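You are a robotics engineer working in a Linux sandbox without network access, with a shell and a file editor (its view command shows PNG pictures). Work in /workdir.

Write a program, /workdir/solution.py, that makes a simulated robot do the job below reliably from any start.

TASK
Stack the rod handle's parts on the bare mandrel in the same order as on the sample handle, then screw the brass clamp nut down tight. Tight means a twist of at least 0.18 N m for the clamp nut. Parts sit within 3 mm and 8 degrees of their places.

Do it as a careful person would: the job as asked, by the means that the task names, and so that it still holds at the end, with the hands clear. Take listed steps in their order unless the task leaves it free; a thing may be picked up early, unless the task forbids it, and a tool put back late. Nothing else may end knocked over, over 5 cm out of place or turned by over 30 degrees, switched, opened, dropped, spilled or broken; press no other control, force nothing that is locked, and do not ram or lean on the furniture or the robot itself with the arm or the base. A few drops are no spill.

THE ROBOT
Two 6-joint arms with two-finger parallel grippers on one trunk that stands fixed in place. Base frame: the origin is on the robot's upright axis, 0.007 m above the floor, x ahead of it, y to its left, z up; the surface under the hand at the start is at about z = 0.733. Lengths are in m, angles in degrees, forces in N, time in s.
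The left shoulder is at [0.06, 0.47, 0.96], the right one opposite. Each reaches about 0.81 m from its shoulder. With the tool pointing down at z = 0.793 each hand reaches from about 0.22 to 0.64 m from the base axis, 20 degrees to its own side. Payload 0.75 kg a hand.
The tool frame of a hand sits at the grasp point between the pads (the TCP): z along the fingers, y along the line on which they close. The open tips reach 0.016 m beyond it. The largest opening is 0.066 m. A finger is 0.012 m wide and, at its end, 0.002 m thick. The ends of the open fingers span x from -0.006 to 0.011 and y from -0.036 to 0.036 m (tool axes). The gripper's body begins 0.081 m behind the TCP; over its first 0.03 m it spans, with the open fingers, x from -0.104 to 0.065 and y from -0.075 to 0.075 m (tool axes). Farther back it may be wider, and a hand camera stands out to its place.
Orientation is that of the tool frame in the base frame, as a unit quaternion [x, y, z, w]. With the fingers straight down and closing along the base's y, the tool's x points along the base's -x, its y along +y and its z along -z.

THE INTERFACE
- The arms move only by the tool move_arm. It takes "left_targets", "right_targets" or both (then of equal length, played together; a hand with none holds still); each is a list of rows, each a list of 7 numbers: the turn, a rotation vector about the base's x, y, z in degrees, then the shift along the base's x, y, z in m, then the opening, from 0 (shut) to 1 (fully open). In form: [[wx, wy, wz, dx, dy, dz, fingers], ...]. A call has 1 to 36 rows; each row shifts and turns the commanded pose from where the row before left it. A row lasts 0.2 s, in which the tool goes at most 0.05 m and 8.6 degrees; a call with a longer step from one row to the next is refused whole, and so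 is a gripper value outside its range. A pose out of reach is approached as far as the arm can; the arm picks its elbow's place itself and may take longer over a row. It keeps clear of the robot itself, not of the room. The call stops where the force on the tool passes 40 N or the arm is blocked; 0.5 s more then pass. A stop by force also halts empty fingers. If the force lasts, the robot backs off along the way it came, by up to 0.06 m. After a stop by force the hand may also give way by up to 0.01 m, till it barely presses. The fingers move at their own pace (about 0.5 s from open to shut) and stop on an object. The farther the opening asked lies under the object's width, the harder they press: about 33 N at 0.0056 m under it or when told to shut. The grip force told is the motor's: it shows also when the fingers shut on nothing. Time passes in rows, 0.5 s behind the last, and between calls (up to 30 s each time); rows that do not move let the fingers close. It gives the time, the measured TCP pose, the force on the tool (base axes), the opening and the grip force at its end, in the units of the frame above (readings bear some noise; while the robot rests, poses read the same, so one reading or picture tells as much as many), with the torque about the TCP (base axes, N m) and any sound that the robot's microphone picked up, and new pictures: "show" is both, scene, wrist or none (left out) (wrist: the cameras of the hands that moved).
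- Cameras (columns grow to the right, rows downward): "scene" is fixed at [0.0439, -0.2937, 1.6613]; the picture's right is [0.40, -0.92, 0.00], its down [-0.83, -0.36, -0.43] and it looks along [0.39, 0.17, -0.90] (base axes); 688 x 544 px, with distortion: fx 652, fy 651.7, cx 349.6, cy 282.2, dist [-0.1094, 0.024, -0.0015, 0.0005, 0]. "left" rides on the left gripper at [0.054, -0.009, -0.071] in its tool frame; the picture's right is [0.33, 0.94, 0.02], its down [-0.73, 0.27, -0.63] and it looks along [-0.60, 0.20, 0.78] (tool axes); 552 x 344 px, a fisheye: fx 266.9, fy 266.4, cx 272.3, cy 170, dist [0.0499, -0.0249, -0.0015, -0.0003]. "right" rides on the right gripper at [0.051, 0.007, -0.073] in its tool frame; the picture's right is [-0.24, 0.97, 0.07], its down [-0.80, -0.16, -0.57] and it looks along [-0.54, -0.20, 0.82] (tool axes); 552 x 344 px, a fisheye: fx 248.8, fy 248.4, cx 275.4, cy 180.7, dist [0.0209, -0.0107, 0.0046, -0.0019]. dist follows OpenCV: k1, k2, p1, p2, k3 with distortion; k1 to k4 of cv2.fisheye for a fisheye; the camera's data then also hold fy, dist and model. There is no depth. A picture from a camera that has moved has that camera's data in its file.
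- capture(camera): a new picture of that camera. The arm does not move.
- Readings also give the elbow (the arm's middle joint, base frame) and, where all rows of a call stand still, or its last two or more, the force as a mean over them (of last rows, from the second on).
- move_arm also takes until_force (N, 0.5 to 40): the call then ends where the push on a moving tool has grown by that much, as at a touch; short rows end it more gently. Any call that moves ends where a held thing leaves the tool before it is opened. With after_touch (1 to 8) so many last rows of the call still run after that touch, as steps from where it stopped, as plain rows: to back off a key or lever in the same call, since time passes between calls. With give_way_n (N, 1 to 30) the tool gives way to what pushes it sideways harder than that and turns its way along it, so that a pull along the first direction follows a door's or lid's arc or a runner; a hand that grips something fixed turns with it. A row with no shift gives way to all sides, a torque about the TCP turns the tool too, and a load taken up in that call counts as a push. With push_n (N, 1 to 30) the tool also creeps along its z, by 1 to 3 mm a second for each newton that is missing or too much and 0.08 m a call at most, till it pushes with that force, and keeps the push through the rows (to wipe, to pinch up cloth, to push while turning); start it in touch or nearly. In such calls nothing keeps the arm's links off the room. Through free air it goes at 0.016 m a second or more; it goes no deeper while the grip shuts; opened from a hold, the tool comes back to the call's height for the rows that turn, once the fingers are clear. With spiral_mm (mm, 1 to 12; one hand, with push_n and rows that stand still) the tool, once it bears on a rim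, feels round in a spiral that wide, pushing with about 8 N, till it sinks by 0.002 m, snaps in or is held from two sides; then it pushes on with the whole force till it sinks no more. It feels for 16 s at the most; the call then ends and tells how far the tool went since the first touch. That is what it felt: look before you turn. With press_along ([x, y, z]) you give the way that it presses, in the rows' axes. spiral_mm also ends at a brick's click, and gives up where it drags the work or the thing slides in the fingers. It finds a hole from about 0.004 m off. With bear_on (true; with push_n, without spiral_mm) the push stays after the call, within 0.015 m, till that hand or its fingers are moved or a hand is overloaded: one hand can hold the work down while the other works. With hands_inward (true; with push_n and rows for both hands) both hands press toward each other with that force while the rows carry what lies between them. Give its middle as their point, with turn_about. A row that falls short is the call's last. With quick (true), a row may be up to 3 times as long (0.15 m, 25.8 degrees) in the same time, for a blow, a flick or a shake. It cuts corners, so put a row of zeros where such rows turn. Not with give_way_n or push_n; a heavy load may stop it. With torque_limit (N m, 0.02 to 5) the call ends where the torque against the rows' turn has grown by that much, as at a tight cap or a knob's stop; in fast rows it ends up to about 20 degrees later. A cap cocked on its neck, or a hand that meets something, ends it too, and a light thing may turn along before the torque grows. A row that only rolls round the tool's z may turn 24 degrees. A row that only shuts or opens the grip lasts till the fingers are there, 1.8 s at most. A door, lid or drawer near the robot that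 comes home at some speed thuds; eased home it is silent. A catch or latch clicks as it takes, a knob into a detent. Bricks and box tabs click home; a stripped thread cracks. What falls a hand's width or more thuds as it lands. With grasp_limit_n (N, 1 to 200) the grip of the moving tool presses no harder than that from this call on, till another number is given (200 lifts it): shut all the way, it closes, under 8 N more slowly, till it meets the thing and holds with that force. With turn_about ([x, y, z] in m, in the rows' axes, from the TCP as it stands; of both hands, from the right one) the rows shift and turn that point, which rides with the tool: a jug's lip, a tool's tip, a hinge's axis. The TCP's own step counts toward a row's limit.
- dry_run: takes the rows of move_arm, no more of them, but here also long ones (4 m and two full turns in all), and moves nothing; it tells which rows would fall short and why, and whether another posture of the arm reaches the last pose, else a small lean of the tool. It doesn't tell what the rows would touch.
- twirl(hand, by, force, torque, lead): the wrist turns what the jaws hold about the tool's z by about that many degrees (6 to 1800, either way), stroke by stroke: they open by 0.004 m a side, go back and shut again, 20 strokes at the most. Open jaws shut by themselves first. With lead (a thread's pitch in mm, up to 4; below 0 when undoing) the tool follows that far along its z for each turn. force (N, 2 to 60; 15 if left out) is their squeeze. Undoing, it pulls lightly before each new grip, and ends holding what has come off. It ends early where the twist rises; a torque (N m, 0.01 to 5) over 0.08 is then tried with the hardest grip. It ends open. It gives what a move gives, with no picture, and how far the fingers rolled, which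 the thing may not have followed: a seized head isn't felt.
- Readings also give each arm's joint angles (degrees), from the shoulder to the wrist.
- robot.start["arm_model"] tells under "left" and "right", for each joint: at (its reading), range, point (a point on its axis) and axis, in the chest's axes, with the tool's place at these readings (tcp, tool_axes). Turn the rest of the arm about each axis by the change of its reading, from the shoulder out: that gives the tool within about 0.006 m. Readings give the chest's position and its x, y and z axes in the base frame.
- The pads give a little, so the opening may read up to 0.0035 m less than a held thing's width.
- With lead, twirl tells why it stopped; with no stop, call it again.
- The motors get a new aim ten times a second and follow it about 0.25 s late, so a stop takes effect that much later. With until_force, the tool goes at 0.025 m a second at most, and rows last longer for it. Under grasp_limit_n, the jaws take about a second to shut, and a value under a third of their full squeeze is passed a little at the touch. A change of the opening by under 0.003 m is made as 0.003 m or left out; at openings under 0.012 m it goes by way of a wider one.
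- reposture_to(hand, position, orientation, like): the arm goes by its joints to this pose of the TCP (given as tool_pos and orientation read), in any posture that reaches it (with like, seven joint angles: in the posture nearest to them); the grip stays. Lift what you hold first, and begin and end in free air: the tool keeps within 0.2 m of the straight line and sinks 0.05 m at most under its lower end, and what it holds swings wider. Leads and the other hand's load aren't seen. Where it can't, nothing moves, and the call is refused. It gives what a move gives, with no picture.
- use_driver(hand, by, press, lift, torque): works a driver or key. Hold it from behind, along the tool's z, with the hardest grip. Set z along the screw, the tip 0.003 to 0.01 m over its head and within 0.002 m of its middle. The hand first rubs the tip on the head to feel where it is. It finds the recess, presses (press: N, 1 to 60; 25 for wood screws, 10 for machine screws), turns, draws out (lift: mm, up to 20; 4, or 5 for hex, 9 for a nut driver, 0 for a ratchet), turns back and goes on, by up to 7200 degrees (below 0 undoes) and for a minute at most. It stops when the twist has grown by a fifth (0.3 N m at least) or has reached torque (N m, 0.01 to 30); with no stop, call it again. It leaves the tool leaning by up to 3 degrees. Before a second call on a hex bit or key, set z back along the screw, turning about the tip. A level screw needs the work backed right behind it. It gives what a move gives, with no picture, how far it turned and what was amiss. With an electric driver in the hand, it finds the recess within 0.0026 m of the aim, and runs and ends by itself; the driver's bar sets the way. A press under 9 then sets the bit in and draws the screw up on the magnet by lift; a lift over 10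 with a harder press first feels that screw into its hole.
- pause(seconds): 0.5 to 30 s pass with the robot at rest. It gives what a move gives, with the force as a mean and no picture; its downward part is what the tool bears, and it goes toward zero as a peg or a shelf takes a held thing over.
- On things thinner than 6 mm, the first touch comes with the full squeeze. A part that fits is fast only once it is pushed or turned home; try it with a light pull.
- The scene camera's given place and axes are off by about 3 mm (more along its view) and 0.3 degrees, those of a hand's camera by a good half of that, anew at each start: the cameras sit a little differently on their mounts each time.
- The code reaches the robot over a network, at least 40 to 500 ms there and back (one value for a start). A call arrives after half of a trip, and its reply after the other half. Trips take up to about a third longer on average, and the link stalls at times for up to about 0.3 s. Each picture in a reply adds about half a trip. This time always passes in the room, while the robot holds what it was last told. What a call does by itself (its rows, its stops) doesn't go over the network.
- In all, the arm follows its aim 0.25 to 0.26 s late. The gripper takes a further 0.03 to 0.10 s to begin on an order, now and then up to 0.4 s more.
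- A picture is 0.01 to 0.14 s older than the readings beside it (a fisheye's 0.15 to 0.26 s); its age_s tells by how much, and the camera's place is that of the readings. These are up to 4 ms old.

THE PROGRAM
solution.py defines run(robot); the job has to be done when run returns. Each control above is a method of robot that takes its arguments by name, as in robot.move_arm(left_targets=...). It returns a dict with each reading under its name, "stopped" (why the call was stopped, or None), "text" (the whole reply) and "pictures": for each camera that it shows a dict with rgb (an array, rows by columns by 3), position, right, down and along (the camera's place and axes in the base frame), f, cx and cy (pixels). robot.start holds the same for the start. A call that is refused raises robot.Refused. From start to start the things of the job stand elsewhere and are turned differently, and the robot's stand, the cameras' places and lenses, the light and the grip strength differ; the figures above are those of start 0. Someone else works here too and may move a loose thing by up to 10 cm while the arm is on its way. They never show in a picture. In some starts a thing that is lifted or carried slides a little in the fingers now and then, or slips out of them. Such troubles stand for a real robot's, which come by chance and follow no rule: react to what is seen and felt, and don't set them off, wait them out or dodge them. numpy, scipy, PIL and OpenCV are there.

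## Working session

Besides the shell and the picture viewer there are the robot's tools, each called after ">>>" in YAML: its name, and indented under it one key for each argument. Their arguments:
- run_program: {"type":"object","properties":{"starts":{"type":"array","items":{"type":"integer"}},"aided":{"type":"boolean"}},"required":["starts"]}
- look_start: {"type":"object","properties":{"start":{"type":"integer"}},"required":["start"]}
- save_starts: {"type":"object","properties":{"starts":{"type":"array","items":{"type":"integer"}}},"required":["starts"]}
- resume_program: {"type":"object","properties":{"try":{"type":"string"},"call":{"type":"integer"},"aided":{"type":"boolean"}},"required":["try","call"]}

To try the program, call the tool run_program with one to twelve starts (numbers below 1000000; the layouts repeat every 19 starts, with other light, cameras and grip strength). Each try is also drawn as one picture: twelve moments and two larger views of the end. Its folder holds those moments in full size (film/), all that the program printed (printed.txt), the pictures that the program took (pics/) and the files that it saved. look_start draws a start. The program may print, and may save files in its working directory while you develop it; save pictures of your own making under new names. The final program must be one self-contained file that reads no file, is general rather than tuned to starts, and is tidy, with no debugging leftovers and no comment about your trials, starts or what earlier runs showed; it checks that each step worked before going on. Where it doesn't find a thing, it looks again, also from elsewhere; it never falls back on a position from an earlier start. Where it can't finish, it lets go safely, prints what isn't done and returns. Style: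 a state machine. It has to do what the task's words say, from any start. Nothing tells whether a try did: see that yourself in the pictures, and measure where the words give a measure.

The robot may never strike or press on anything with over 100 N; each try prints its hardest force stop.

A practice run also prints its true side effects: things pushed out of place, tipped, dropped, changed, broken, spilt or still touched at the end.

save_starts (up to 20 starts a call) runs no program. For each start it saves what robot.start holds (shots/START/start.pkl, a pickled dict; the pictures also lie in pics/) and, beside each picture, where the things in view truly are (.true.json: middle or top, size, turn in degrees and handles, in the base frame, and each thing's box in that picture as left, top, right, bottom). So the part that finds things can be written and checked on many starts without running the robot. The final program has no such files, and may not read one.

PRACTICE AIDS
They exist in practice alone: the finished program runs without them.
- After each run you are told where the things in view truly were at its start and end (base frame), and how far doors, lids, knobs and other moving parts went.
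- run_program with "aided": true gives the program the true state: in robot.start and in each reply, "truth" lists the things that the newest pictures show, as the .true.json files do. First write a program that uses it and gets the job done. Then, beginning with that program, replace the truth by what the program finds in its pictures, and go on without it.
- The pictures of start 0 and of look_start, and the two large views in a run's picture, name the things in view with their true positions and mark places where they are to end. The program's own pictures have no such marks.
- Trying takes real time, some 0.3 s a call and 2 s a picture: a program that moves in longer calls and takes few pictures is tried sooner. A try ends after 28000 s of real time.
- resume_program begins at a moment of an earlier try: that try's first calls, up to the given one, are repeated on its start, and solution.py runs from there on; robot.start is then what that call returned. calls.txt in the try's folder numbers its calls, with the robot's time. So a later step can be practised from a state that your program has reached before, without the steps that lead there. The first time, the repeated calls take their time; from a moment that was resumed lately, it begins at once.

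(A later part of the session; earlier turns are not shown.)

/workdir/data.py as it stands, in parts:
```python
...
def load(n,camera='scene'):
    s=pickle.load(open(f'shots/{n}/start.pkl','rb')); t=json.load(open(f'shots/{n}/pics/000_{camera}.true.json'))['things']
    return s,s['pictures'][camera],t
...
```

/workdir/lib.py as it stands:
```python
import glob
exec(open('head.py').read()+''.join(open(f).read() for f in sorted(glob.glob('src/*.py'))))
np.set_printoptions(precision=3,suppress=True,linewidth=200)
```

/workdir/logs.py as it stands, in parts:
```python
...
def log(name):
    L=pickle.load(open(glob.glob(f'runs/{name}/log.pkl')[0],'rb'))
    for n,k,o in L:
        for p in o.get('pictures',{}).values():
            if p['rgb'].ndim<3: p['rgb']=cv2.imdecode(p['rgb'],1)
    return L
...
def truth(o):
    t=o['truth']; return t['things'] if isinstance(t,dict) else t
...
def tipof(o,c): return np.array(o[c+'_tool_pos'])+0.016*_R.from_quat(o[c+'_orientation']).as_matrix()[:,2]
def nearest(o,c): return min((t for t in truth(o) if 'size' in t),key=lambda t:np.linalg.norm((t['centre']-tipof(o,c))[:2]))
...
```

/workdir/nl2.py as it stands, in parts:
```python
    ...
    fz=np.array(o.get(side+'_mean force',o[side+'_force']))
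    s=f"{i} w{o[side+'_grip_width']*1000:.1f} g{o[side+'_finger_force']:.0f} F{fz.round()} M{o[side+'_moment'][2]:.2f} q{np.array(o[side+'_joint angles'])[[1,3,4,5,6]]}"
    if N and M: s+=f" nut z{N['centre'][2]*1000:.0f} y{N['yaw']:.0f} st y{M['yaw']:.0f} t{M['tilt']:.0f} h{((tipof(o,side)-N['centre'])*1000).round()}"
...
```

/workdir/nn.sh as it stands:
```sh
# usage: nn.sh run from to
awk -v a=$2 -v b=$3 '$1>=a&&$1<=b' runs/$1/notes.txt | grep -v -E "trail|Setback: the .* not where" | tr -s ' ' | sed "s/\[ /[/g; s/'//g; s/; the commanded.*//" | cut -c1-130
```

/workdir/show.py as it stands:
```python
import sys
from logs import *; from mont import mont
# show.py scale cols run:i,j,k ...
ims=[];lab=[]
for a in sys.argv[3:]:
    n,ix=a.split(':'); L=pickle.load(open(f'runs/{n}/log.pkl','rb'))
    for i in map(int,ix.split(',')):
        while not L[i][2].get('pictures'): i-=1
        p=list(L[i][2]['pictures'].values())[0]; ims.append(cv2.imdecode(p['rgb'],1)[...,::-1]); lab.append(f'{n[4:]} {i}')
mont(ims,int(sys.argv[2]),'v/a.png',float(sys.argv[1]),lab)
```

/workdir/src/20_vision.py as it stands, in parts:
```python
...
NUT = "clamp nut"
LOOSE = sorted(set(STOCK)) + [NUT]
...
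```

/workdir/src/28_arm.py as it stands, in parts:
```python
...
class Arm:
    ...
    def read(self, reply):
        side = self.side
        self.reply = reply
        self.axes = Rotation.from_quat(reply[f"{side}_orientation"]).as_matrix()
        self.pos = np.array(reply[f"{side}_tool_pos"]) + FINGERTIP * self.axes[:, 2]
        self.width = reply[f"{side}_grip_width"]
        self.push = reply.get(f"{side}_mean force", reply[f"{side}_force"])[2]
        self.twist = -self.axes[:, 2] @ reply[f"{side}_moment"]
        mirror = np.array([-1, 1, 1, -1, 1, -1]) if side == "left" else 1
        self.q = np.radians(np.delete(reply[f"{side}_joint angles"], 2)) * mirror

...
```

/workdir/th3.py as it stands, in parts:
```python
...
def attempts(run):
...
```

```bash
cd /workdir && cat th3.py && python th3.py 036_start20 | tail -16
```

```text
import sys,pickle,re,itertools
from lib import *; from logs import *
def attempts(run):
    L=pickle.load(open(f'runs/{run}/log.pkl','rb')); S=pickle.load(open(f'runs/{run}/snaps.pkl','rb')); N=open(f'runs/{run}/notes.txt').read()
    tips=[int(x) for x in re.findall(r'(\d+)    tip',N)]
    for m in re.finditer(r'(\d+) +(STOPPED|IN) \[(.*?)\] drop (\S+)',N):
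        i=int(m[1]); k=max(k for k in S if k[0]<i); s=S[k]; side=s['worker']; a=max(t for t in tips if t<i); tr=[]; ahead=rot(2,np.radians(s['way'][0]))
        for j in range(a,i):
            o=L[j][2]; h=tipof(o,side)
            P=min((t for t in truth(o) if 'size' in t and t['name']!='mandrel stand'),key=lambda t:np.linalg.norm(np.r_[t['centre'][:2],t['foot_top_z'][0]]-h)); M=[t for t in truth(o) if t['name']=='mandrel stand'][0]
            tr.append([*h@ahead,*np.r_[np.subtract(P['centre'],M['centre'])[:2],P['centre'][2]-P['size'][2]/2-M['foot_top_z'][1]]@ahead,o.get(side+'_mean force',o[side+'_force'])[2]/1000,P['tilt']/1000])
        tr=np.array(tr)*1000; off=np.array(m[3].split(),float); tr[:,:3]+=off-tr[-1,:3]; j=np.flatnonzero(tr[:,5]>1.0); j=j[-1] if len(j) else 0
        yield dict(i=i,a=a,k=k,kind=s['kind'],res=m[2],off=off,tr=tr,j=j,s=s,L=L)
if __name__=='__main__':
  for run in sys.argv[1:]:
    print(run)
    for k,g in itertools.groupby(attempts(run),key=lambda a:a['k']):
        g=list(g); print(' ',k[0],g[0]['kind'][:4],f"t{g[0]['tr'][g[0]['j'],7]:.0f}",*[("%.1f,%.1f"%tuple(a['tr'][a['j'],3:5]-a['tr'][a['j'],:2]))+'+'*(a['res']=='IN') for a in g])
036_start20
  34 butt t3 8.8,-2.6 -0.6,1.1 -1.3,0.1 -1.5,0.0 -0.5,-0.3+
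  103 blue t1 -1.0,0.1+
  151 long t1 -0.7,0.5 -1.6,0.7+
  194 burl t1 0.0,0.1 -0.9,-0.1 -0.2,0.5+
  250 red  t2 1.7,-1.3 0.3,-0.4 0.4,-0.6+
  311 reel t1 -0.8,0.8 -1.8,0.5 -0.8,0.6 -0.9,0.1 -0.8,-0.2 -2.0,1.5+
  407 blue t2 1.5,0.2 1.2,-0.5 1.5,0.1 1.5,0.1 -0.7,0.8 0.4,0.6 -1.1,1.3+
  557 shor t1 -0.9,1.2 -1.0,1.6+
  611 burl t1 -0.7,0.6+
  639 wind t1 -1.4,1.2+
  667 clam t2 -1.7,0.4 -1.7,1.4 -1.6,0.3 -0.6,-0.3 -0.1,-0.2 -1.5,-0.3 -0.5,-0.6 -0.2,0.2 -1.2,0.5 -0.9,0.5
```

```bash
cd /workdir && cat > th4.py <<'EOF'
import sys
from th3 import *
np.set_printoptions(precision=1,suppress=True,linewidth=200)
for run in sys.argv[1:]:
    print(run)
    for a in attempts(run):
        if a['kind']==NUT:
            tr=a['tr']; print(a['i'],a['res'][:2],a['off'],'true first',tr[a['j'],3:6],'end',tr[-1,3:6],'F',tr[-1,6].round(1),'tilt',tr[a['j'],7],tr[-1,7])
EOF
python th4.py 036_start20; python th4.py 036_start19 | head -24; for s in 14 21 24 26 29 33; do python th4.py 036_start$s | tail -n +2; done
```

```text
036_start20
677 ST [-0.3 -1.2 -1. ] true first [-2.1 -0.7  2. ] end [-2.1 -0.7  0. ] F 9.4 tilt 2.0 1.0
694 ST [ 1.1 -0.7 -2.9] true first [-0.7  0.7  3. ] end [ 0.  0. -2.] F 1.9 tilt 2.0 2.0
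705 ST [ 0.9  0.3 -0.7] true first [-0.7  0.7  1. ] end [-0.7  0.7  0. ] F 6.5 tilt 1.0 1.0
713 ST [-0.1  0.5 -0.4] true first [-1.4  0.   6. ] end [-2.1  0.7  0. ] F 9.8 tilt 1.0 1.0
718 ST [-0.1 -1.7  0.1] true first [ 1.4 -1.4 11. ] end [-0.  -1.4  0. ] F 9.8 tilt 1.0 2.0
726 ST [ 1.9 -1.8 -0.2] true first [ 0.7 -2.1  6. ] end [ 0.7 -2.1  0. ] F 8.8 tilt 1.0 1.0
735 ST [-1.2 -0.4  0. ] true first [-2.1 -0.7  1. ] end [-2.1 -0.7 -1. ] F 10.7 tilt 1.0 1.0
742 ST [-0.2 -3.7 -0.1] true first [-0.7 -2.1  7. ] end [-1.4 -2.8  0. ] F 9.5 tilt 1.0 1.0
749 ST [ 3.3  0.3 -0.2] true first [0.7 0.7 4. ] end [2.1 0.7 0. ] F 9.9 tilt 1.0 1.0
756 ST [-0.3  0.5 -0.4] true first [-1.4  1.4  3. ] end [-1.4  1.4  0. ] F 10.1 tilt 2.0 1.0
036_start19
749 ST [-0.1 -1.8  1.2] true first [ 3.3 -2.5  1. ] end [ 3.3 -2.5  0. ] F 11.7 tilt 178.0 178.0
757 ST [-1.3 -1.7  1. ] true first [ 0.5 -2.2  1. ] end [ 1.3 -1.6  0. ] F 9.7 tilt 178.0 178.0
765 ST [ 0.3 -0.5  0.3] true first [ 4.2 -0.5  3. ] end [ 3.4 -1.1  0. ] F 12.2 tilt 179.0 179.0
770 ST [-2.3 -5.5 -0.4] true first [ 1.4 -6.6  4. ] end [ 1.4 -6.6  0. ] F 8.7 tilt 179.0 179.0
778 ST [ 1.1 -3.  -0.7] true first [ 3.8 -4.7  2. ] end [ 3.1 -3.9  0. ] F 14.4 tilt 179.0 179.0
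787 ST [-0.6 -3.5 -0.9] true first [ 1.7 -3.7  2. ] end [ 1.6 -5.1  0. ] F 13.4 tilt 180.0 180.0
796 ST [-0.9 -0.3  0.4] true first [ 1.3 -1.6  1. ] end [ 1.3 -1.6  0. ] F 13.3 tilt 179.0 179.0
803 ST [-0.9 -1.8  0.4] true first [ 1.9 -2.3  1. ] end [ 1.1 -3.   0. ] F 13.4 tilt 179.0 179.0
810 ST [ 2.1 -0.9  2.5] true first [ 4.1 -1.9  5. ] end [ 4.8 -1.2  0. ] F 10.6 tilt 179.0 180.0
816 ST [-5.2 -1.8  2.2] true first [ 5.6 -0.6 51. ] end [-2.5 -3.3  0. ] F 10.3 tilt 176.0 180.0
953 ST [-0.3  4.6 -3.5] true first [-5.7 12.1  1. ] end [-5.1 11.3  0. ] F 9.6 tilt 180.0 180.0
961 ST [ 0.4 -3.  -0.3] true first [-1.7  3.8  1. ] end [-1.7  3.8  0. ] F 13.1 tilt 180.0 179.0
970 ST [-0.1 -1.9 -0.9] true first [-2.9  5.3  1. ] end [-1.5  5.2  0. ] F 10.8 tilt 178.0 179.0
979 ST [ 0.1 -0.1 -0.6] true first [-3.6  6.1  1. ] end [-2.2  5.9  0. ] F 10.9 tilt 179.0 180.0
989 ST [-1.1 -2.4 -0.3] true first [-3.1  3.9  2. ] end [-3.1  3.9  0. ] F 13.2 tilt 179.0 179.0
997 ST [-1.2 -0.5 -0.1] true first [-3.6  6.1  1. ] end [-3.6  6.1  0. ] F 8.9 tilt 180.0 180.0
1006 ST [ 1.6 -0.8  0. ] true first [-0.8  5.8  1. ] end [-0.8  5.8  0. ] F 14.2 tilt 179.0 179.0
1014 ST [-1.8 -2.1 -0.2] true first [-3.1  3.9  1. ] end [-3.1  3.9  0. ] F 12.2 tilt 180.0 180.0
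1022 ST [-1.3 -4.1  0.1] true first [-2.6  1.7  4. ] end [-2.6  1.7  0. ] F 11.9 tilt 179.0 179.0
1030 ST [ 2.2 -1.8  0.1] true first [0.5 4.2 2. ] end [0.5 4.2 0. ] F 11.4 tilt 179.0 179.0
1115 ST [-0.5  4.5 -6.9] true first [-1.7  3.7  2. ] end [-1.7  3.7  0. ] F 7.9 tilt 178.0 178.0
1124 ST [ 0.3 -1.7 -0. ] true first [ 3.1 -3.9  2. ] end [ 4.5 -4.1  0. ] F 13.1 tilt 180.0 180.0
1130 ST [-3.9 -2.7 -0.2] true first [ 0.2 -5.   1. ] end [ 0.2 -5.   0. ] F 10.0 tilt 179.0 180.0
1164 ST [-2.  0. -1.] true first [-2.2  0.6  1. ] end [-2.8 -0.2  0. ] F 9.1 tilt 1.0 1.0
1174 ST [-2.2 -1.2 -0.9] true first [-3.5 -0.9  1. ] end [-3.5 -0.9  1. ] F 14.8 tilt 1.0 1.0
1184 ST [-3.  -1.  -0.8] true first [-4.2 -0.3  1. ] end [-4.2 -0.3  1. ] F 13.0 tilt 1.0 1.0
1195 ST [-0.5 -1.4 -0.6] true first [-2.1 -0.8  1. ] end [-2.1 -0.8  1. ] F 7.1 tilt 1.0 1.0
1204 ST [-3.4  1.9 -0.5] true first [-5.1  1.8  1. ] end [-4.3  1.1  0. ] F 12.6 tilt 1.0 1.0
1214 ST [-1.  -2.6  0.1] true first [-2.  -2.3  1. ] end [-2.  -2.3  1. ] F 7.8 tilt 1.0 1.0
1225 ST [-0.2  1.1 -0.4] true first [-1.5  1.3  2. ] end [-1.5  1.3  0. ] F 14.6 tilt 1.0 1.0
1236 ST [-3.  -2.1 -0.1] true first [-4.1 -1.7  1. ] end [-4.1 -1.7  1. ] F 14.8 tilt 1.0 1.0
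1244 ST [-4.1  0.9 -0.1] true first [-4.3  1.1  1. ] end [-4.3  1.1  1. ] F 7.1 tilt 1.0 1.0
1256 ST [ 0.  -0.3 -5.1] true first [0. 0. 2.] end [ 0.  0. -5.] F 12.8 tilt 1.0 0.0
1247 ST [ 1.6  0.1 -7.5] true first [-0.9  0.5  1. ] end [ 0.  0. -7.] F 13.4 tilt 1.0 0.0
854 ST [ 0.1  0.3 -5.5] true first [-1.4 -0.   2. ] end [ 0.7 -0.7 -5. ] F 11.2 tilt 1.0 0.0
530 ST [-1.4 -0.1  0.7] true first [-0.8 -0.6  3. ] end [-2.2 -0.5  0. ] F 9.6 tilt 0.0 0.0
538 ST [-1.5  1.2  0.8] true first [-2.8  0.3  2. ] end [-2.   0.9  0. ] F 9.5 tilt 0.0 0.0
546 ST [-2.  -0.6  0.9] true first [-2.2 -0.5  4. ] end [-1.5 -1.3  0. ] F 11.8 tilt 0.0 0.0
562 ST [ 0.4  0.1 -7.4] true first [-0.8 -0.6  4. ] end [ 0.  0. -8.] F 9.4 tilt 0.0 0.0
790 ST [-0.4  1.2 -0.6] true first [-0.6  0.8  2.5] end [-1.4  0.2  0.5] F 11.8 tilt 1.0 1.0
798 ST [ 0.7 -1.2 -0.3] true first [ 0.6 -0.8  2.5] end [ 1.2 -1.6 -0.5] F 7.5 tilt 1.0 1.0
810 ST [-0.1  0.2 -7.1] true first [0.  0.  2.5] end [ 0.   0.  -7.5] F 8.3 tilt 1.0 0.0
703 ST [ 0.1  0.3 -4.8] true first [-1.4 -0.1  1. ] end [ 0.  0. -5.] F 10.2 tilt 0.0 0.0
```

```bash
cd /workdir && grep -l "" runs/*/notes.txt | wc -l; grep -H -E "left the tool|has slipped" runs/*/notes.txt | cut -c6-110; cat > mv1.py <<'EOF'
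import sys,pickle,glob,os
from logs import *
np.set_printoptions(precision=0,suppress=True,linewidth=200)
for f in sorted(glob.glob('runs/0[23]*/log.pkl')):
    L=pickle.load(open(f,'rb'))
    if 'truth' not in L[0][2] or len(L)<300: continue
    last={}; out=[]
    for i,(n,k,o) in enumerate(L):
        if 'truth' not in o: continue
        T=[t for t in truth(o) if 'size' in t]
        names=[t['name'] for t in T]
        for t in T:
            key=t.get('id',t['name'])
            if 'id' not in t and t['name'] in('trim ring','burl ring'): continue
            c=np.array(t['centre'])
            if key in last:
                j,c0=last[key]
                if np.linalg.norm((c-c0)[:2])>0.012 and abs(c[2]-c0[2])<0.003 and t['foot_top_z'][0]<0.755:
                    d=min(np.linalg.norm(tipof(L[m][2],s)-c0) for m in range(j,i+1) for s in('left','right') if s+'_tool_pos' in L[m][2])
                    if d>0.035 : out.append(f"{j}-{i} {t['name']} {(c-c0)[:2]*1000} d{d*1000:.0f} t{o.get('time_s',0):.0f}")
            last[key]=(i,c)
    print(f[5:-8],len(L),out)
EOF
python mv1.py 2>&1 | cut -c1-220
```

```text
57
020_start0/notes.txt:30 HALTED put_down stopped in row 17 (right hand): the held thing left the tool; the
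028_start2/notes.txt:318 Setback: the long cork has slipped
028_start5/notes.txt:910     stopped in row 17 (left hand): the held thing left the tool; the commanded p
028_start5/notes.txt:910 Setback: stopped in row 17 (left hand): the held thing left the tool; the comman
028_start7/notes.txt:487 Setback: stopped in row 4 (right hand): the held thing left the tool; the comman
028_start7/notes.txt:633 Setback: stopped in row 8 (right hand): the held thing left the tool; the comman
034_start12/notes.txt:989     stopped in row 14 (left hand): the held thing left the tool; the commanded 
034_start12/notes.txt:990 Setback: stopped in row 14 (left hand): the held thing left the tool; the comma
034_start16/notes.txt:518 Setback: stopped in row 2 (left hand): the held thing left the tool; the comman
036_start19/notes.txt:725 Setback: stopped in row 4 (right hand): the held thing left the tool; the comma
036_start21/notes.txt:955 Setback: the winding check has slipped
020_start8 341 []
021_start4 871 []
028_start1 723 []
028_start10 865 []
028_start2 1281 []
028_start5 1496 []
028_start7 652 []
028_start9 519 []
033_start1 647 []
034_start11 910 ['785-786 clamp nut [ 411. -233.] d273 t1199']
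034_start12 1065 []
034_start13 636 []
034_start15 738 ['544-545 mandrel stand [ -5. -13.] d106 t980']
034_start16 642 []
034_start17 617 ['501-502 mandrel stand [ 1. 13.] d99 t961', '508-509 mandrel stand [ 0. 15.] d98 t978']
034_start3 946 ['773-774 mandrel stand [-8.  9.] d92 t1437', '776-777 mandrel stand [-12.   7.] d92 t1444']
034_start4 920 ['802-803 mandrel stand [-9.  8.] d102 t1390', '818-819 mandrel stand [ 7. 10.] d102 t1418', '822-823 mandrel stand [  0. -13.] d105 t1426', '823-824 mandrel stand [  1. -12.] d105 t1428', '826-827 mandrel
034_start6 1026 ['219-220 long cork grip [-59. -13.] d79 t397']
034_start8 1114 []
034_start9 961 []
035_start13 892 []
035_start17 1490 []
035_start18 841 []
035_start23 1230 []
035_start27 1012 []
036_start14 1431 ['38-39 butt ring [-22.  20.] d35 t149', '39-40 sample rod handle [-38.  15.] d128 t151']
036_start19 1529 []
036_start20 783 []
036_start21 1424 []
036_start24 1014 []
036_start26 1093 []
036_start29 1643 ['505-506 short cork grip [67. 74.] d41 t800']
036_start33 888 []
```

```bash
cd /workdir && sh nn.sh 036_start14 15 75 | cut -c1-120; python - <<'EOF'
from logs import *
np.set_printoptions(precision=0,suppress=True,linewidth=200)
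L=pickle.load(open('runs/036_start14/log.pkl','rb'))
prev=None
for i in range(15,75):
    o=L[i][2]
    if 'left_tool_pos' not in o: continue
    s=[(t['name'][:6],[round(x*1000) for x in t['centre']],t.get('tilt')) for t in truth(o) if t['name'] in('butt ring','sample rod handle')]
    if s!=prev: print(i,tipof(o,'left')*1000,np.array(o['left_force']),s)
    prev=s
EOF
```

```text
15 sample [395.1 204.9 738. ] 0.03 0.52 True
16 sample [395.2 198.9 738. ] 0.03 0.54 True
18 butt ring right [259. -77.7] [165. 10.] 0.009 0.024
19 part [-17.7 10.8 -94.2] dz 27 [1.1 -0.3] 0.71 0.93
19 part [-19.4 10.6 -133.9] dz -12 [-0.6 0.6] 0.55 0.35
19 part [-13.7 9.2 -140.5] dz -19 [-0.1 0.1] 0.45 0.13
24 search 0.3 0.0 [(0.44, array([492.4, 118.9]))]
25 search 0.3 -0.2 [(0.74, array([256.7, -46. ]))]
25 butt ring left [256.7 -46. ] [-123. 20.] -0.0 0.017
27 part [3.1 -40.8 -164.7] dz -55 [-0. -0.1] 0.4 0.29
27 part [3. -32.6 -97. ] dz 13 [-0.1 0.9] 0.84 0.91
27 kinds {butt: 0.7, reel: 0.47}
28 part [1.5 5.8 -27.3] dz 24 [1.7 1.7] 0.65 0.88
28 part [1.4 5.8 -27.3] dz 24 [1.8 1.6] 0.65 0.88
33 search 0.3 0.0 [(0.44, array([492.4, 118.7]))]
34 search 0.3 -0.2 [(0.43, array([492.4, 118.7]))]
35 search 0.48 -0.15 [(0.41, array([492.4, 118.7]))]
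37 search 0.3 0.2 [(0.56, array([492.4, 118.7]))]
37 butt ring left [492.4 118.7] [-9. 30.] -0.023 -0.006
38 part [4.1 6.2 -94.5] dz 1 [-2. -0.1] 0.89 0.44
38 kinds {butt: 0.43}
39 part [1.5 0.4 -36.8] dz 2 [0.1 -0. ] 0.17 0.06
39 part [-23.1 20.7 -38.6] dz 0 [-1.9 -0.2] 0.87 0.91
39 kinds {butt: 0.91}
54 touch True 10.2 [-0.4 -11. 2.5] 0.42
54 Setback: the fingers do not get round the butt ring
58 butt ring left [471.3 141.2] [15. -20.] -0.02 -0.005
59 part [-26.7 22.6 -110.6] dz -1 [2.4 -0.4] 1.0 0.91
59 kinds {butt: 0.9, reel: 0.26}
60 part [14.5 -11.9 -48.8] dz -8 [5.6 -2.5] 0.79 0.76
60 kinds {butt: 0.69}
68 touch True 0.4 [8.3 -0.5 3. ] 0.87
68 off [11.2 -6.5 -2.1] 1.3
15 [334. 258. 939.] [ 1. -0.  3.] [('butt r', [490, 124, 748], 0), ('sample', [400, 201, 858], 0)]
17 [ 240.  540. 1066.] [ 1. -0.  2.] [('butt r', [490, 124, 748], 0)]
19 [ 240.  540. 1066.] [1. 1. 2.] [('butt r', [490, 124, 748], 0), ('sample', [400, 201, 858], 0)]
22 [ 240.  540. 1066.] [ 2. -1.  2.] [('butt r', [490, 124, 748], 0)]
24 [ 240.  540. 1066.] [ 1. -0.  1.] [('butt r', [490, 124, 748], 0), ('sample', [400, 201, 858], 0)]
25 [ 240.  540. 1066.] [ 1. -0.  3.] [('butt r', [490, 124, 748], 0)]
27 [257. -45. 853.] [ 1. -1.  2.] [('butt r', [490, 124, 748], 0), ('sample', [400, 201, 858], 0)]
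31 [ 240.  542. 1070.] [-0. -1.  3.] [('butt r', [490, 124, 748], 0)]
33 [ 239.  542. 1069.] [ 0. -0.  3.] [('butt r', [490, 124, 748], 0), ('sample', [400, 201, 858], 0)]
34 [ 239.  542. 1069.] [ 0. -1.  3.] [('butt r', [490, 124, 748], 0)]
37 [ 300.  203. 1078.] [-2.  4. -4.] [('butt r', [490, 124, 748], 0), ('sample', [400, 201, 858], 0)]
39 [499. 127. 782.] [ 0. -1.  2.] [('butt r', [468, 144, 748], 0), ('sample', [400, 201, 858], 0)]
40 [474. 154. 765.] [-1.  4. -5.] [('butt r', [468, 144, 748], 0), ('sample', [362, 216, 858], 0)]
```

```bash
cd /workdir && cat > sl1.py <<'EOF'
from logs import *
np.set_printoptions(precision=0,suppress=True,linewidth=200)
for run,i,side in (('020_start0',30,'right'),('028_start2',318,'left'),('028_start7',487,'right'),('028_start7',633,'right'),('034_start16',518,'left'),('036_start19',725,'right'),('036_start21',955,'left')):
    L=pickle.load(open(f'runs/{run}/log.pkl','rb'))
    j=i-1
    while L[j][2].get(side+'_grip_width',0)<0.01: j-=1
    P=nearest(L[j][2],side); P=min((t for t in truth(L[j][2]) if 'size' in t and t['name']!='mandrel stand'),key=lambda t:np.linalg.norm(t['centre']-tipof(L[j][2],side)))
    print(run,j,P['name'],np.array(P['centre'])*1000,'hand',tipof(L[j][2],side)*1000,tipof(L[i][2],side)*1000,L[j][2][side+'_finger_force'],L[i][2][side+'_grip_width'])
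    for m in range(i,min(i+4,len(L))):
        c=[t for t in truth(L[m][2]) if t['name']==P['name']]
        if c:
            t=min(c,key=lambda t:np.linalg.norm(np.subtract(t['centre'],P['centre'])[:2])); print('    ',m,np.array(t['centre'])*1000,t['tilt'])
EOF
python sl1.py
```

```text
020_start0 29 butt ring [ 223. -183.  810.] hand [ 223. -177.  822.] [ 270. -400.  905.] 33.3 0.0
     30 [ 211. -394.  739.] 0
028_start2 317 short cork grip [296.  13. 962.] hand [292.  19. 954.] [ 291.   22. 1012.] 32.4 0.0251
     318 [ 294.   16. 1020.] 47
     319 [ 292.   18. 1097.] 43
     320 [306. 119. 807.] 44
     321 [308. 122. 768.] 44
028_start7 486 clamp nut [ 317. -107.  752.] hand [ 319. -108.  747.] [ 319. -109.  819.] 28.0 0.0
     487 [ 381. -121.  752.] 180
     488 [ 381. -121.  752.] 180
     489 [ 381. -121.  752.] 180
     490 [ 381. -121.  752.] 180
028_start7 632 clamp nut [430.  -9. 982.] hand [434. -11. 983.] [ 435.  -13. 1039.] 27.7 0.0
     633 [510.  14. 752.] 0
     634 [510.  14. 752.] 0
     635 [510.  14. 752.] 0
     636 [510.  14. 752.] 0
034_start16 517 burl ring [400.  65. 974.] hand [387.  66. 970.] [387.  66. 966.] 23.7 0.0
     518 [402.  64. 826.] 0
     519 [402.  64. 826.] 0
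     520 [402.  64. 826.] 0
     521 [402.  64. 826.] 0
036_start19 724 clamp nut [313. -53. 740.] hand [317. -57. 741.] [319. -56. 812.] 33.0 0.0
036_start21 954 winding check [294.  17. 956.] hand [293.  18. 951.] [ 291.   23. 1014.] 33.0 0.0209
     955 [ 291.   22. 1019.] 60
     956 [ 290.   24. 1094.] 58
     957 [291. 141. 803.] 63
     958 [289. 143. 762.] 63
```

```bash
cd /workdir && sh nn.sh 036_start19 708 742 | cut -c1-120; python - <<'EOF'
from logs import *
np.set_printoptions(precision=1,suppress=True,linewidth=200)
L=pickle.load(open('runs/036_start19/log.pkl','rb'))
for i in range(720,731):
    o=L[i][2]
    if 'right_tool_pos' not in o: continue
    s=[(t['name'][:6],[round(x*1000) for x in t['centre']],t.get('tilt'),t['size']) for t in truth(o) if t['name'] in('clamp nut',)]
    print(i,tipof(o,'right')*1000,np.array(o['right_force']),o['right_grip_width'],o['right_finger_force'],s,[l[:150] for l in o['text'].split('\n') if not l.startswith(('left','right','chest','time_s'))])
EOF
python show.py 0.9 3 036_start19:723,724,741
```

```text
708 top 0.0 0.83
710 clamp nut right [308.5 -58.2] [71. 8.] 0.017 0.029
711 part [4. -1.2 -132.1] dz -7 [-0.6 -0.5] 0.88 0.96
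711 kinds {clam: 0.89}
712 part [1. 0.3 -35.3] dz -6 [-0.1 -0.1] 0.98 0.97
712 kinds {clam: 0.92}
723 touch True -1.0 [-0.4 0.3 0.5] 0.99
723 off [-1. 1.8 -0.8] 2.2
724 held [3.3 0.8 -1.3] [-0.2 -0.3] 0.95 0.026
725 Setback: stopped in row 4 (right hand): the held thing left the tool
729 clamp nut right [310. -98.7] [86. 8.] 0.018 0.043
730 part [4.2 -2. -136.9] dz -11 [-1.1 -1. ] 0.72 0.95
730 kinds {clam: 0.8}
731 part [-1.2 0.9 -39.3] dz -10 [1.2 -1.6] 0.77 0.95
731 kinds {clam: 0.81}
739 touch True 3.0 [0. 0.6 0.9] 0.74
739 off [-1.6 1.3 -0.8] 4.4
740 held [1.8 0.4 2.6] [-0.8 -0. ] 0.75 0.0256
742 held [1.4 0.3 3. ] [-2.3 -2.1] 0.75 0.0256
742 tip [0.8 -1.3 -0. ] [0. 0. 0.] True 0.73
720 [315.3 -59.8 740.2] [-3.4 -5.5  1.7] 0.0428 0.0 [('clamp ', [312, -53, 740], 0, [0.027, 0.027, 0.014])] []
721 [315.5 -59.7 739.7] [-4.  -6.9  5.5] 0.0428 0.1 [('clamp ', [312, -53, 740], 0, [0.027, 0.027, 0.014])] []
722 [315.7 -59.4 739.7] [-3.7 -5.9  7.2] 0.0426 0.0 [('clamp ', [312, -53, 740], 0, [0.027, 0.027, 0.014])] []
723 [316.5 -57.6 740.7] [-2.1 -3.8  1.4] 0.0428 0.0 [('clamp ', [312, -53, 740], 0, [0.027, 0.027, 0.014])] []
724 [316.7 -57.4 740.8] [-0.6 -1.4  0.9] 0.026 33.0 [('clamp ', [313, -53, 740], 0, [0.027, 0.027, 0.014])] []
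725 [318.7 -56.2 811.6] [0.  0.2 0.7] 0.0 25.8 [] ['stopped in row 4 (right hand): the held thing left the tool; the commanded pose is now the measured one']
726 [318.8 -56.3 811.6] [ 0.6 -0.2 -0.3] 0.0401 0.0 [] []
727 [320.2 -55.8 865.7] [ 0.2 -0.8 -3.3] 0.0401 0.0 [] []
728 [ 244.  -537.8 1068.5] [ 3.9 -1.   3.3] 0.0401 0.1 [] []
730 [311.8 -96.  872.9] [0.9 1.2 3.4] 0.0429 0.1 [] []
```

View /workdir/v/a.png

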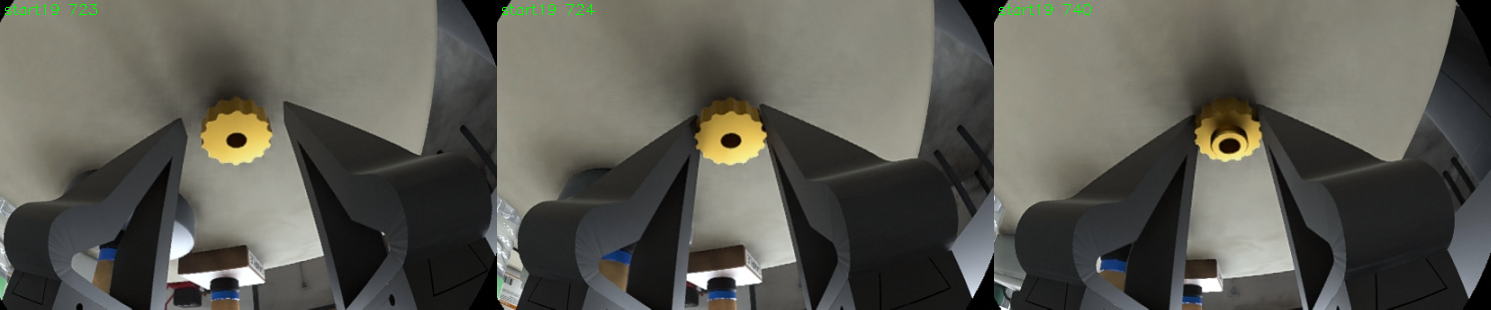

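```bash
cd /workdir && cat > sl2.py <<'EOF'
import re,glob
for f in sorted(glob.glob('runs/0[23]*/notes.txt')):
    N=open(f).read().split('\n'); out=[]; on=False
    for l in N:
        m=re.match(r'(\d+) clamp nut (\w+) .*\[ *(\S+) +(\S+) *\] \S+ \S+$',l)
        if m: on=True; side=m[2]; tilt=m[4]; hs=[]; out.append((side[0],tilt,hs)); continue
        if re.match(r'\d+ [a-z]',l): on=False
        m=re.match(r'(\d+) +held \[(.*?)\] .* (\S+)$',l)
        if on and m and len(hs)<2: hs.append(m[1]+':'+','.join(m[2].split()[::2])+' w'+m[3][3:])
        if on and 'left the tool' in l: hs.append('OUT')
    if out: print(f[5:-10],*[f'{a}{b}{c}'.replace("'",'') for a,b,c in out[:3]])
EOF
python sl2.py
```

```text
021_start4 r0.[717:0.4,-1. w254] l0.[754:-2.5,-1.4 w256, 756:-2.8,-1.4 w256] l0.[859:-2.5,-1.1 w254, 861:-2.6,-0.8 w254]
028_start1 r21.[505:6.3,-0.2 w256, 507:6.3,-0.5 w256]
028_start10 l20.[712:-0.4,5.9 w27] r0.[743:-1.,0.7 w269, 745:-0.7,1. w269]
028_start2 r0.[944:0.6,-0.7 w257] r30.[979:5.1,1.1 w257] l0.[]
028_start5 r0.[749:-2.8,-0. w256] l2.[794:-0.8,4.4 w256, 796:-0.8,4.3 w256]
028_start7 r14.[486:2.7,0.5 w26, OUT] r14.[517:-1.9,7.8 w256, 519:-1.8,7.7 w256] r14.[]
034_start11 r20.[737:4.8,1. w272] l8.[773:0.6,1.8 w27, 775:0.7,2.1 w27]
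034_start12 r0.[866:-0.9,1. w262] l0.[905:-0.4,-2.7 w264, 907:-0.3,-2.9 w264]
034_start15 r0.[488:1.5,2.5 w26, 490:1.9,2.4 w26]
034_start17 r8.[451:0.4,3.1 w255, 453:0.2,3. w255]
034_start3 r0.[660:-1.3,-1.3 w255] l0.[696:-1.7,4.4 w253, 698:-1.8,5. w253]
034_start4 r0.[] l0.[769:-0.8,-1.9 w258, 771:-0.7,-1.8 w258]
034_start6 r0.[751:3.2,1.5 w275] l0.[791:-1.2,0.1 w272, 793:-0.7,0.2 w272]
034_start8 l0.[942:-2.3,-1.6 w257, 944:-2.2,-1.6 w257]
034_start9 r0.[809:0.,-3.7 w274] l0.[843:-1.,2.3 w274, 845:-0.9,2.5 w274]
035_start13 r0.[703:-1.1,2.7 w255] l0.[758:-0.1,1.2 w257, 760:-0.4,1.1 w257]
035_start17 r9.[1079:-1.2,3. w257, 1081:-1.7,3.4 w257]
035_start18 l0.[690:-1.5,0.6 w277, 692:-2.2,0.9 w274]
035_start23 r0.[1008:-0.9,3.3 w259] l0.[1046:1.6,-0.4 w254, 1048:2.1,-0.4 w254]
035_start27 l0.[846:-1.7,1.9 w258, 848:-1.8,1.7 w258]
036_start14 r-30.[1122:-2.1,0.1 w263] l0.[1153:0.2,-1. w264, 1155:0.2,-1. w264]
036_start19 r8.[724:3.3,-1.3 w26, OUT] r8.[740:1.8,2.6 w256, 742:1.4,3. w256] r6.[863:0.5,2.5 w255, 865:0.9,2.4 w255]
036_start20 r21.[666:2.4,4.1 w256, 668:2.2,4.7 w256]
036_start21 r10.[1196:0.1,2.8 w255] l0.[1234:1.8,-0.6 w259, 1236:1.8,0. w259]
036_start24 r10.[805:9.,-4. w255] l2.[842:-0.3,1.1 w256, 844:-0.1,0.4 w256]
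036_start26 r14.[521:2.5,3.8 w259, 523:2.4,4.9 w259]
036_start29 l30.[754:2.,8.3 w266] r0.[781:-0.,4.3 w268, 783:-0.4,4.3 w268]
036_start33 r-30.[664:-7.5,-0.1 w262] l0.[691:-0.5,1.6 w259, 693:-1.1,2.1 w259]
```

```bash
cd /workdir && cat state.py; sed -n 722,728p runs/036_start19/calls.txt | cut -c1-200; python - <<'EOF'
import pickle,numpy as np
np.set_printoptions(precision=4,suppress=True,linewidth=200)
L=pickle.load(open('runs/036_start19/log.pkl','rb'))
for i in (724,725): print({k:(np.array(v) if k.endswith('targets') else v) for k,v in L[i][1].items()})
open('x_rows.py','w').write('ROWS='+repr([L[i][1] for i in (724,725)])+'\n')
EOF
cat > x_slip.py <<'EOF'
def run(robot):
    k=dict(ROWS[0]); k['grasp_limit_n']=15
    o=robot.move_arm(**k); print(o['right_grip_width'],o['right_finger_force'])
    for r in ROWS[1]['right_targets']+[[0,0,0,0,0,0.04,0]]*3:
        o=robot.move_arm(right_targets=[r],show='wrist'); t=o['truth']; t=t['things'] if isinstance(t,dict) else t
        print(o['right_grip_width'],o['right_finger_force'],o['stopped'],[(x['centre'],x['yaw'],x['tilt']) for x in t if x['name']=='clamp nut'])
EOF
cat x_rows.py x_slip.py > solution.py
```

```text
# state.py run call  -> code that restores the job at a state boundary
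import sys,base64,pickle,os
name,i=sys.argv[1],int(sys.argv[2])
snaps=pickle.load(open(f'runs/{name}/snaps.pkl','rb')) if os.path.exists(f'runs/{name}/snaps.pkl') else pickle.load(open(f'cases/{name}.pkl','rb'))[1]
key=[k for k in snaps if k[0]==i]
if not key: sys.exit(str([k for k in snaps if abs(k[0]-i)<40]))
print("import base64\nSTATE=pickle.loads(base64.b64decode(%r))\nFIRST=%r"%(base64.b64encode(pickle.dumps(snaps[key[0]])),key[0][1]))
print(key,file=sys.stderr)
722 1259.5 s move_arm
723 1260.9 s move_arm
724 1262.8 s move_arm
725 1265.2 s move_arm
726 1266.6 s move_arm
727 1268.2 s move_arm
728 1272.8 s move_arm
{'right_targets': array([[0., 0., 0., 0., 0., 0., 0.],
       [0., 0., 0., 0., 0., 0., 0.],
       [0., 0., 0., 0., 0., 0., 0.]]), 'show': 'wrist', 'grasp_limit_n': 60}
{'right_targets': array([[ 1.296 , -0.8998, -0.    ,  0.0031,  0.0045,  0.0135,  0.    ],
       [-0.    , -0.    , -0.    , -0.    , -0.    ,  0.025 ,  0.    ],
       [ 0.    ,  0.    ,  0.    ,  0.    ,  0.    ,  0.025 ,  0.    ],
       [ 0.    ,  0.    ,  0.    ,  0.    ,  0.    ,  0.025 ,  0.    ]])}
```

>>> resume_program:
  try: "036_start19"
  call: 723
  aided: true

```text
start 19: the program ran to its end; ended at 1272 s after 8 calls; force stops 0; side effects: none; picture: runs/037_start19/film.png
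truly, at the start (base frame, m): mandrel stand middle [0.412, -0.026, 0.845], turned -83.0 degrees; butt ring middle [0.222, -0.181, 0.739], turned -4.0 degrees; trim ring middle [0.259, 0.012, 0.737], turned 38.0 degrees; long cork grip middle [0.342, -0.15, 0.755], turned -107.0 degrees; burl ring middle [0.437, -0.159, 0.738], turned 164.0 degrees; trim ring middle [0.332, -0.299, 0.737], turned 5.0 degrees; rod reel seat middle [0.389, -0.217, 0.761], turned 69.0 degrees; trim ring middle [0.331, -0.247, 0.737], turned -32.0 degrees; short cork grip middle [0.28, 0.068, 0.745], turned 4.0 degrees; burl ring middle [0.269, 0.115, 0.738], turned 107.0 degrees; winding check middle [0.323, 0.004, 0.737], turned -147.0 degrees; clamp nut middle [0.312, -0.053, 0.74], turned -22.0 degrees; lid middle [0.541, -0.097, 0.943], turned -94.0 degrees; sample rod handle middle [0.409, 0.091, 0.847], turned -101.0 degrees; water bottle middle [0.541, -0.097, 0.839], turned -94.0 degrees; soaking tub middle [0.538, -0.231, 0.768], turned -96.0 degrees
truly, at the end (base frame, m): mandrel stand middle [0.412, -0.026, 0.845], turned -83.0 degrees; butt ring middle [0.412, -0.026, 0.76], turned -46.0 degrees; trim ring middle [0.411, -0.026, 0.896], turned -43.0 degrees; long cork grip middle [0.411, -0.026, 0.796], turned 36.0 degrees; burl ring middle [0.411, -0.026, 0.824], turned 128.0 degrees; trim ring middle [0.411, -0.026, 0.833], turned -163.0 degrees; rod reel seat middle [0.412, -0.026, 0.864], turned 49.0 degrees; trim ring middle [0.411, -0.026, 0.77], turned -49.0 degrees; short cork grip middle [0.411, -0.026, 0.912], turned -80.0 degrees; burl ring middle [0.411, -0.026, 0.929], turned -72.0 degrees; winding check middle [0.411, -0.026, 0.94], turned -23.0 degrees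; clamp nut middle [0.311, -0.05, 0.74], turned -25.0 degrees; sample rod handle middle [0.409, 0.091, 0.847], turned -101.0 degrees; lid middle [0.541, -0.097, 0.943], turned -94.0 degrees; water bottle middle [0.541, -0.097, 0.839], turned -94.0 degrees; spooler plug middle [0.579, 0.016, 0.795], turned -96.0 degrees
truly, parts that move: power switch turns from -12 (shut) to 12 (open) degrees: 12 at the start, 12 to 12 on the way, 12 at the end; motor shaft turns from 0 (shut) to 360 (open) degrees: -0 at the start, -0 to -0 on the way, -0 at the end; speed dial turns from 0 (shut) to 240 (open) degrees: 0 at the start, 0 to 0 on the way, 0 at the end
0.0262 15.8
0.0262 16.1 None [([0.314, -0.052, 0.74], -22.0, 0)]
0.027 0.1 None [([0.313, -0.053, 0.758], -22.0, 1)]
0.0 25.6 stopped in row 1 (right hand): the held thing left the tool; the commanded pose is now the measured one [([0.311, -0.05, 0.74], -25.0, 0)]
0.0 26.2 None [([0.311, -0.05, 0.74], -25.0, 0)]
0.0 25.8 None [([0.311, -0.05, 0.74], -25.0, 0)]
0.0 26.3 None [([0.311, -0.05, 0.74], -25.0, 0)]
0.0 25.4 None [([0.311, -0.05, 0.74], -25.0, 0)]
```

```bash
cd /workdir && cat > tg1.py <<'EOF'
import sys,re
from logs import *
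from scipy.spatial.transform import Rotation as R
for run in sys.argv[1:]:
    L=pickle.load(open(f'runs/{run}/log.pkl','rb')); S=pickle.load(open(f'runs/{run}/snaps.pkl','rb'))
    k=min(k for k in S if k[1]=='tighten'); side=S[k]['worker']; print(run,side,S[k]['way'][1]); line=[]; base=None
    for i in range(k[0],min(len(L),k[0]+int(110))):
        o=L[i][2]
        if side+'_moment' not in o: continue
        z=R.from_quat(o[side+'_orientation']).as_matrix()[:,2]; T={t['name']:t for t in truth(o)}
        if 'clamp nut' not in T or 'mandrel stand' not in T: continue
        y=np.array([T['clamp nut']['yaw']-T['mandrel stand']['yaw'],T['mandrel stand']['yaw']])
        if base is None: base=y
        d=-((y-base+180)%360-180); w=np.array(L[i][1][side+'_targets'])[:,2].sum()
        if abs(w)>1.5: line.append(f"{'' if o[side+'_finger_force']>5 else 'o'}{-z@o[side+'_moment']*100:.0f}({d[0]:.0f},{d[1]:.0f})")
    print('  ',*line)
EOF
python tg1.py 036_start14 036_start33 036_start21 036_start24 036_start26
```

```text
036_start14 left 0
   o1(-0,-0) o-1(-0,-0) 9(2,-0) 18(5,-0) 15(8,-0) 17(9,1) 21(12,1) 21(13,1) 13(13,1) 22(13,1) 24(15,1) 24(17,1) 28(19,1) 29(22,1) o-1(22,1) o1(22,1)
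036_start33 left 0
   o-0(-0,-0) o-2(-0,-0) 10(2,-0) 14(5,-0) 16(8,-0) 15(11,-0) 18(14,-0) 23(16,-0) 22(19,-0) 26(21,-0) 34(23,-0) o1(23,-0) o0(23,-0)
036_start21 left 0
   o-3(-0,-0) o-0(-0,-0) 11(2,-0) 15(5,-0) 15(7,-0) 19(10,-0) 18(13,-0) 18(13,-0) 10(14,-0) 7(14,-0) 13(14,-0) 19(14,-0) 23(14,-0) 25(17,-0) 28(19,-0) 22(20,-0) 21(20,-0) 19(20,-0) o-2(20,-0) o-0(20,-0) o3(20,-0) 11(20,-0) 10(21,-0) 13(21,-0) 16(21,-0) 25(21,1) 29(22,2) 28(24,2) o1(24,2) o-0(24,2)
036_start24 left 2
   o-2(-0,-0) o0(-0,-0) 13(2,-0) 13(3,-0) 14(3,-0) 15(4,-0) 17(7,-0) 22(8,-0) 24(11,-0) 26(13,-0) 31(14,-0) 25(16,-0) 25(16,-0) 17(16,-0) 18(16,-0) 18(16,-0) 17(17,-0) 26(17,-0) o-2(17,-0) o3(17,-0) o2(17,-0) 24(17,-0) 30(18,-0) 27(17,3) 29(18,5) o0(18,5) o-1(18,5)
036_start26 right 18
   o1(-0,-0) o4(-0,-0) 8(-0,-0) 14(-0,-0) 13(2,-0) 13(4,-0) 17(6,-0) 21(9,-0) 22(12,-0) 23(14,-0) 21(14,1) 13(14,1) 19(14,1) 9(14,1) 13(14,1) 19(14,1) 26(15,1) 16(16,2) o-0(16,2) o-1(16,2) o2(16,2) 24(16,2) 21(17,2) 16(17,2) 18(17,2) 14(16,3) 11(16,3) 11(16,3) 8(16,3) 17(17,3) 25(17,3) 19(18,3) 19(18,3) 18(18,3) 11(18,3) 9(19,3) 12(19,3) o-2(19,3) o3(19,3) o-2(19,3) 17(19,3) 21(19,3) 24(19,3) 18(20,3) 20(20,3) 13(20,3) 11(20,3) 3(20,3) 10(20,3) 9(19,4) 21(20,4) 21(20,4) 18(20,4)
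```

```bash
cd /workdir && cat > nh1.py <<'EOF'
import sys,re,glob
from logs import *
for f in sorted(glob.glob('runs/03[56]*/notes.txt')):
    run=f.split('/')[1]; N=open(f).read(); M=[(int(m[1]),float(m[2].split()[2])) for m in re.finditer(r'(\d+) +nut \[(.*?)\]',N)]
    if not M: continue
    L=pickle.load(open(f'runs/{run}/log.pkl','rb')); out=[]
    for i,z in M[:44]:
        T={t['name']:t for t in truth(L[i][2])}
        out.append((z,(T['clamp nut']['foot_top_z'][0]-T['mandrel stand']['foot_top_z'][1])*1000 if 'clamp nut' in T and 'mandrel stand' in T else np.nan))
    out=np.array(out); print(run,len(M),'seen',out[:4,0],'..',out[-4:,0],'true',out[0,1].round(),out[-1,1].round())
EOF
python nh1.py; sh nn.sh 036_start14 1380 1400 | grep -v bear
```

```text
035_start13 33 seen [-11.6 -10.1 -10.3 -10.5] .. [-17.3 -17.1 -16.8 -16.9] true -7.0 -14.0
035_start17 85 seen [-5.6 -5.3 -4.7 -5. ] .. [-9.4 -9.3 -9.5 -9.3] true -5.0 -10.0
035_start18 37 seen [-7.7 -7.3 -6.7 -6.8] .. [-14.1 -14.7 -13.9 -14. ] true -8.0 -15.0
035_start23 44 seen [-7.5 -4.6 -4.5 -4.9] .. [-11.7 -11.5 -11.4 -11.5] true -6.0 -13.0
035_start27 41 seen [-6.8 -4.7 -4.6 -4.8] .. [-12.7 -12.4 -11.8 -11.9] true -6.0 -14.0
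036_start14 47 seen [-13.7 -10.4 -10.3 -10.8] .. [-18.2 -25.7 -23.  -19.3] true -5.0 -13.0
036_start21 36 seen [-5.5 -3.3 -3.3 -3.9] .. [-10.3  -9.8 -10.   -9.9] true -7.0 -13.0
036_start24 37 seen [-4.4 -4.  -3.6 -4.1] .. [-12.5 -12.1 -12.4 -12.3] true -5.0 -13.0
036_start26 116 seen [-10.7 -10.4  -8.5  -9.2] .. [-12.6 -12.3 -12.2 -12.6] true -8.0 -11.0
036_start29 222 seen [-2.6 -1.8 -1.5 -2. ] .. [-8.6 -8.2 -8.9 -8.6] true -7.0 -14.0
036_start33 39 seen [-7.4 -6.1 -6.7 -6.4] .. [-15.3 -14.7 -15.  -15. ] true -5.0 -13.0
1383 nut [-0.4 0. -17.7] [-0.3 -1.1 -1.4] 0.88
1383 centre [1. 0.2 1.1] 2.1
1387 nut [-0.2 -0.3 -18. ] [0.5 -2.1 -2.8] 0.79
1387 centre [1. -1.1 2.5] -2.1
1389 nut [0.3 0.1 -18.2] [0.5 -1.3 -2.1] 0.82
1389 centre [0.4 -0.5 1.8] 0.4
1391 stopped in row 5 (left hand): the torque grew by the amount asked
1393 nut [-0.8 -1. -25.7] [2.5 -1.3 -84. ] 0.53
1393 Setback: the nut is not in sight
1398 nut [-1.6 0.6 -23. ] [1. -1.3 -80.1] 0.65
1400 nut [0.6 2.1 -19.3] [0.8 -0.6 -22.4] 0.82
```

```bash
cd /workdir && python - <<'EOF'
from th3 import *
import glob
np.set_printoptions(precision=1,suppress=True,linewidth=200)
for a in attempts('036_start20'):
    if a['i']==694: print(a['tr'][:,[2,3,4,5,6]].T)
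rows=[]
for f in sorted(glob.glob('runs/03[56]*/notes.txt')):
    run=f.split('/')[1]
    try:
        for a in attempts(run):
            tr=a['tr']; 
            if tr[-1,7]>90: continue
            j=np.flatnonzero(tr[:,5]>1.0); j=j[-1] if len(j) else 0
            inn=tr[-1,5]<-1.5 and np.hypot(*tr[-1,3:5])<1.5
            d=np.hypot(*(tr[j,3:5] if inn else tr[-1,3:5]))
            rows.append((a['kind'],d,inn,a['res']=='IN' or (a['kind']==NUT and a['off'][2]<-4.5),run,a['k'][0]))
    except Exception as e: print(run,e)
pickle.dump(rows,open('x_att.pkl','wb'))
for kind in LOOSE:
    r=[x for x in rows if x[0]==kind]; d=np.array([x[1] for x in r]); s=np.array([x[2] for x in r]); ok=np.array([x[3] for x in r])
    print(kind[:8],len(r),'ok',ok.sum(),'in but not ok',(s&~ok).sum(),[f"{s[(d>=a)&(d<b)].sum()}/{((d>=a)&(d<b)).sum()}" for a,b in((0,.5),(.5,1.2),(1.2,1.7),(1.7,2.5),(2.5,20))])
EOF
```

```text
[[44.1 12.7 15.  15.  12.8 11.2  5.6  2.4  2.5 -1.7 -3.8 -4.8 -4.8 -3.  -3.  -2.9]
 [-7.1  0.7  0.   0.  -0.7 -1.4 -1.4 -1.4 -0.7 -0.7 -0.7 -0.7 -0.7  0.   0.   0. ]
 [-1.4  0.7  0.   0.   0.7  0.   0.   0.   0.7  0.7  0.7  0.7  0.7  0.   0.   0. ]
 [45.  14.  16.  16.  14.  12.   7.   3.   3.   0.  -3.  -3.  -3.  -3.  -3.  -2. ]
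 [ 2.2 -4.  -1.2 -1.2  3.   2.3  2.5  2.1  3.4  4.4  1.4  2.6  1.7 -5.7 -1.4  1.9]]
blue rin 63 ok 26 in but not ok 1 ['2/3', '15/21', '7/15', '3/18', '0/6']
burl rin 46 ok 26 in but not ok 0 ['5/5', '12/16', '9/17', '0/7', '0/1']
butt rin 62 ok 13 in but not ok 1 ['3/3', '10/16', '1/8', '0/9', '0/26']
long cor 21 ok 13 in but not ok 0 ['3/3', '9/11', '0/5', '1/2', '0/0']
red ring 51 ok 13 in but not ok 1 ['4/6', '5/9', '3/10', '2/13', '0/13']
reel sea 33 ok 13 in but not ok 1 ['2/2', '11/11', '0/2', '1/11', '0/7']
short co 19 ok 13 in but not ok 1 ['2/3', '5/5', '6/8', '1/3', '0/0']
winding  52 ok 15 in but not ok 2 ['4/5', '4/10', '7/13', '2/14', '0/10']
clamp nu 36 ok 11 in but not ok 1 ['3/3', '7/8', '2/4', '0/12', '0/9']
```

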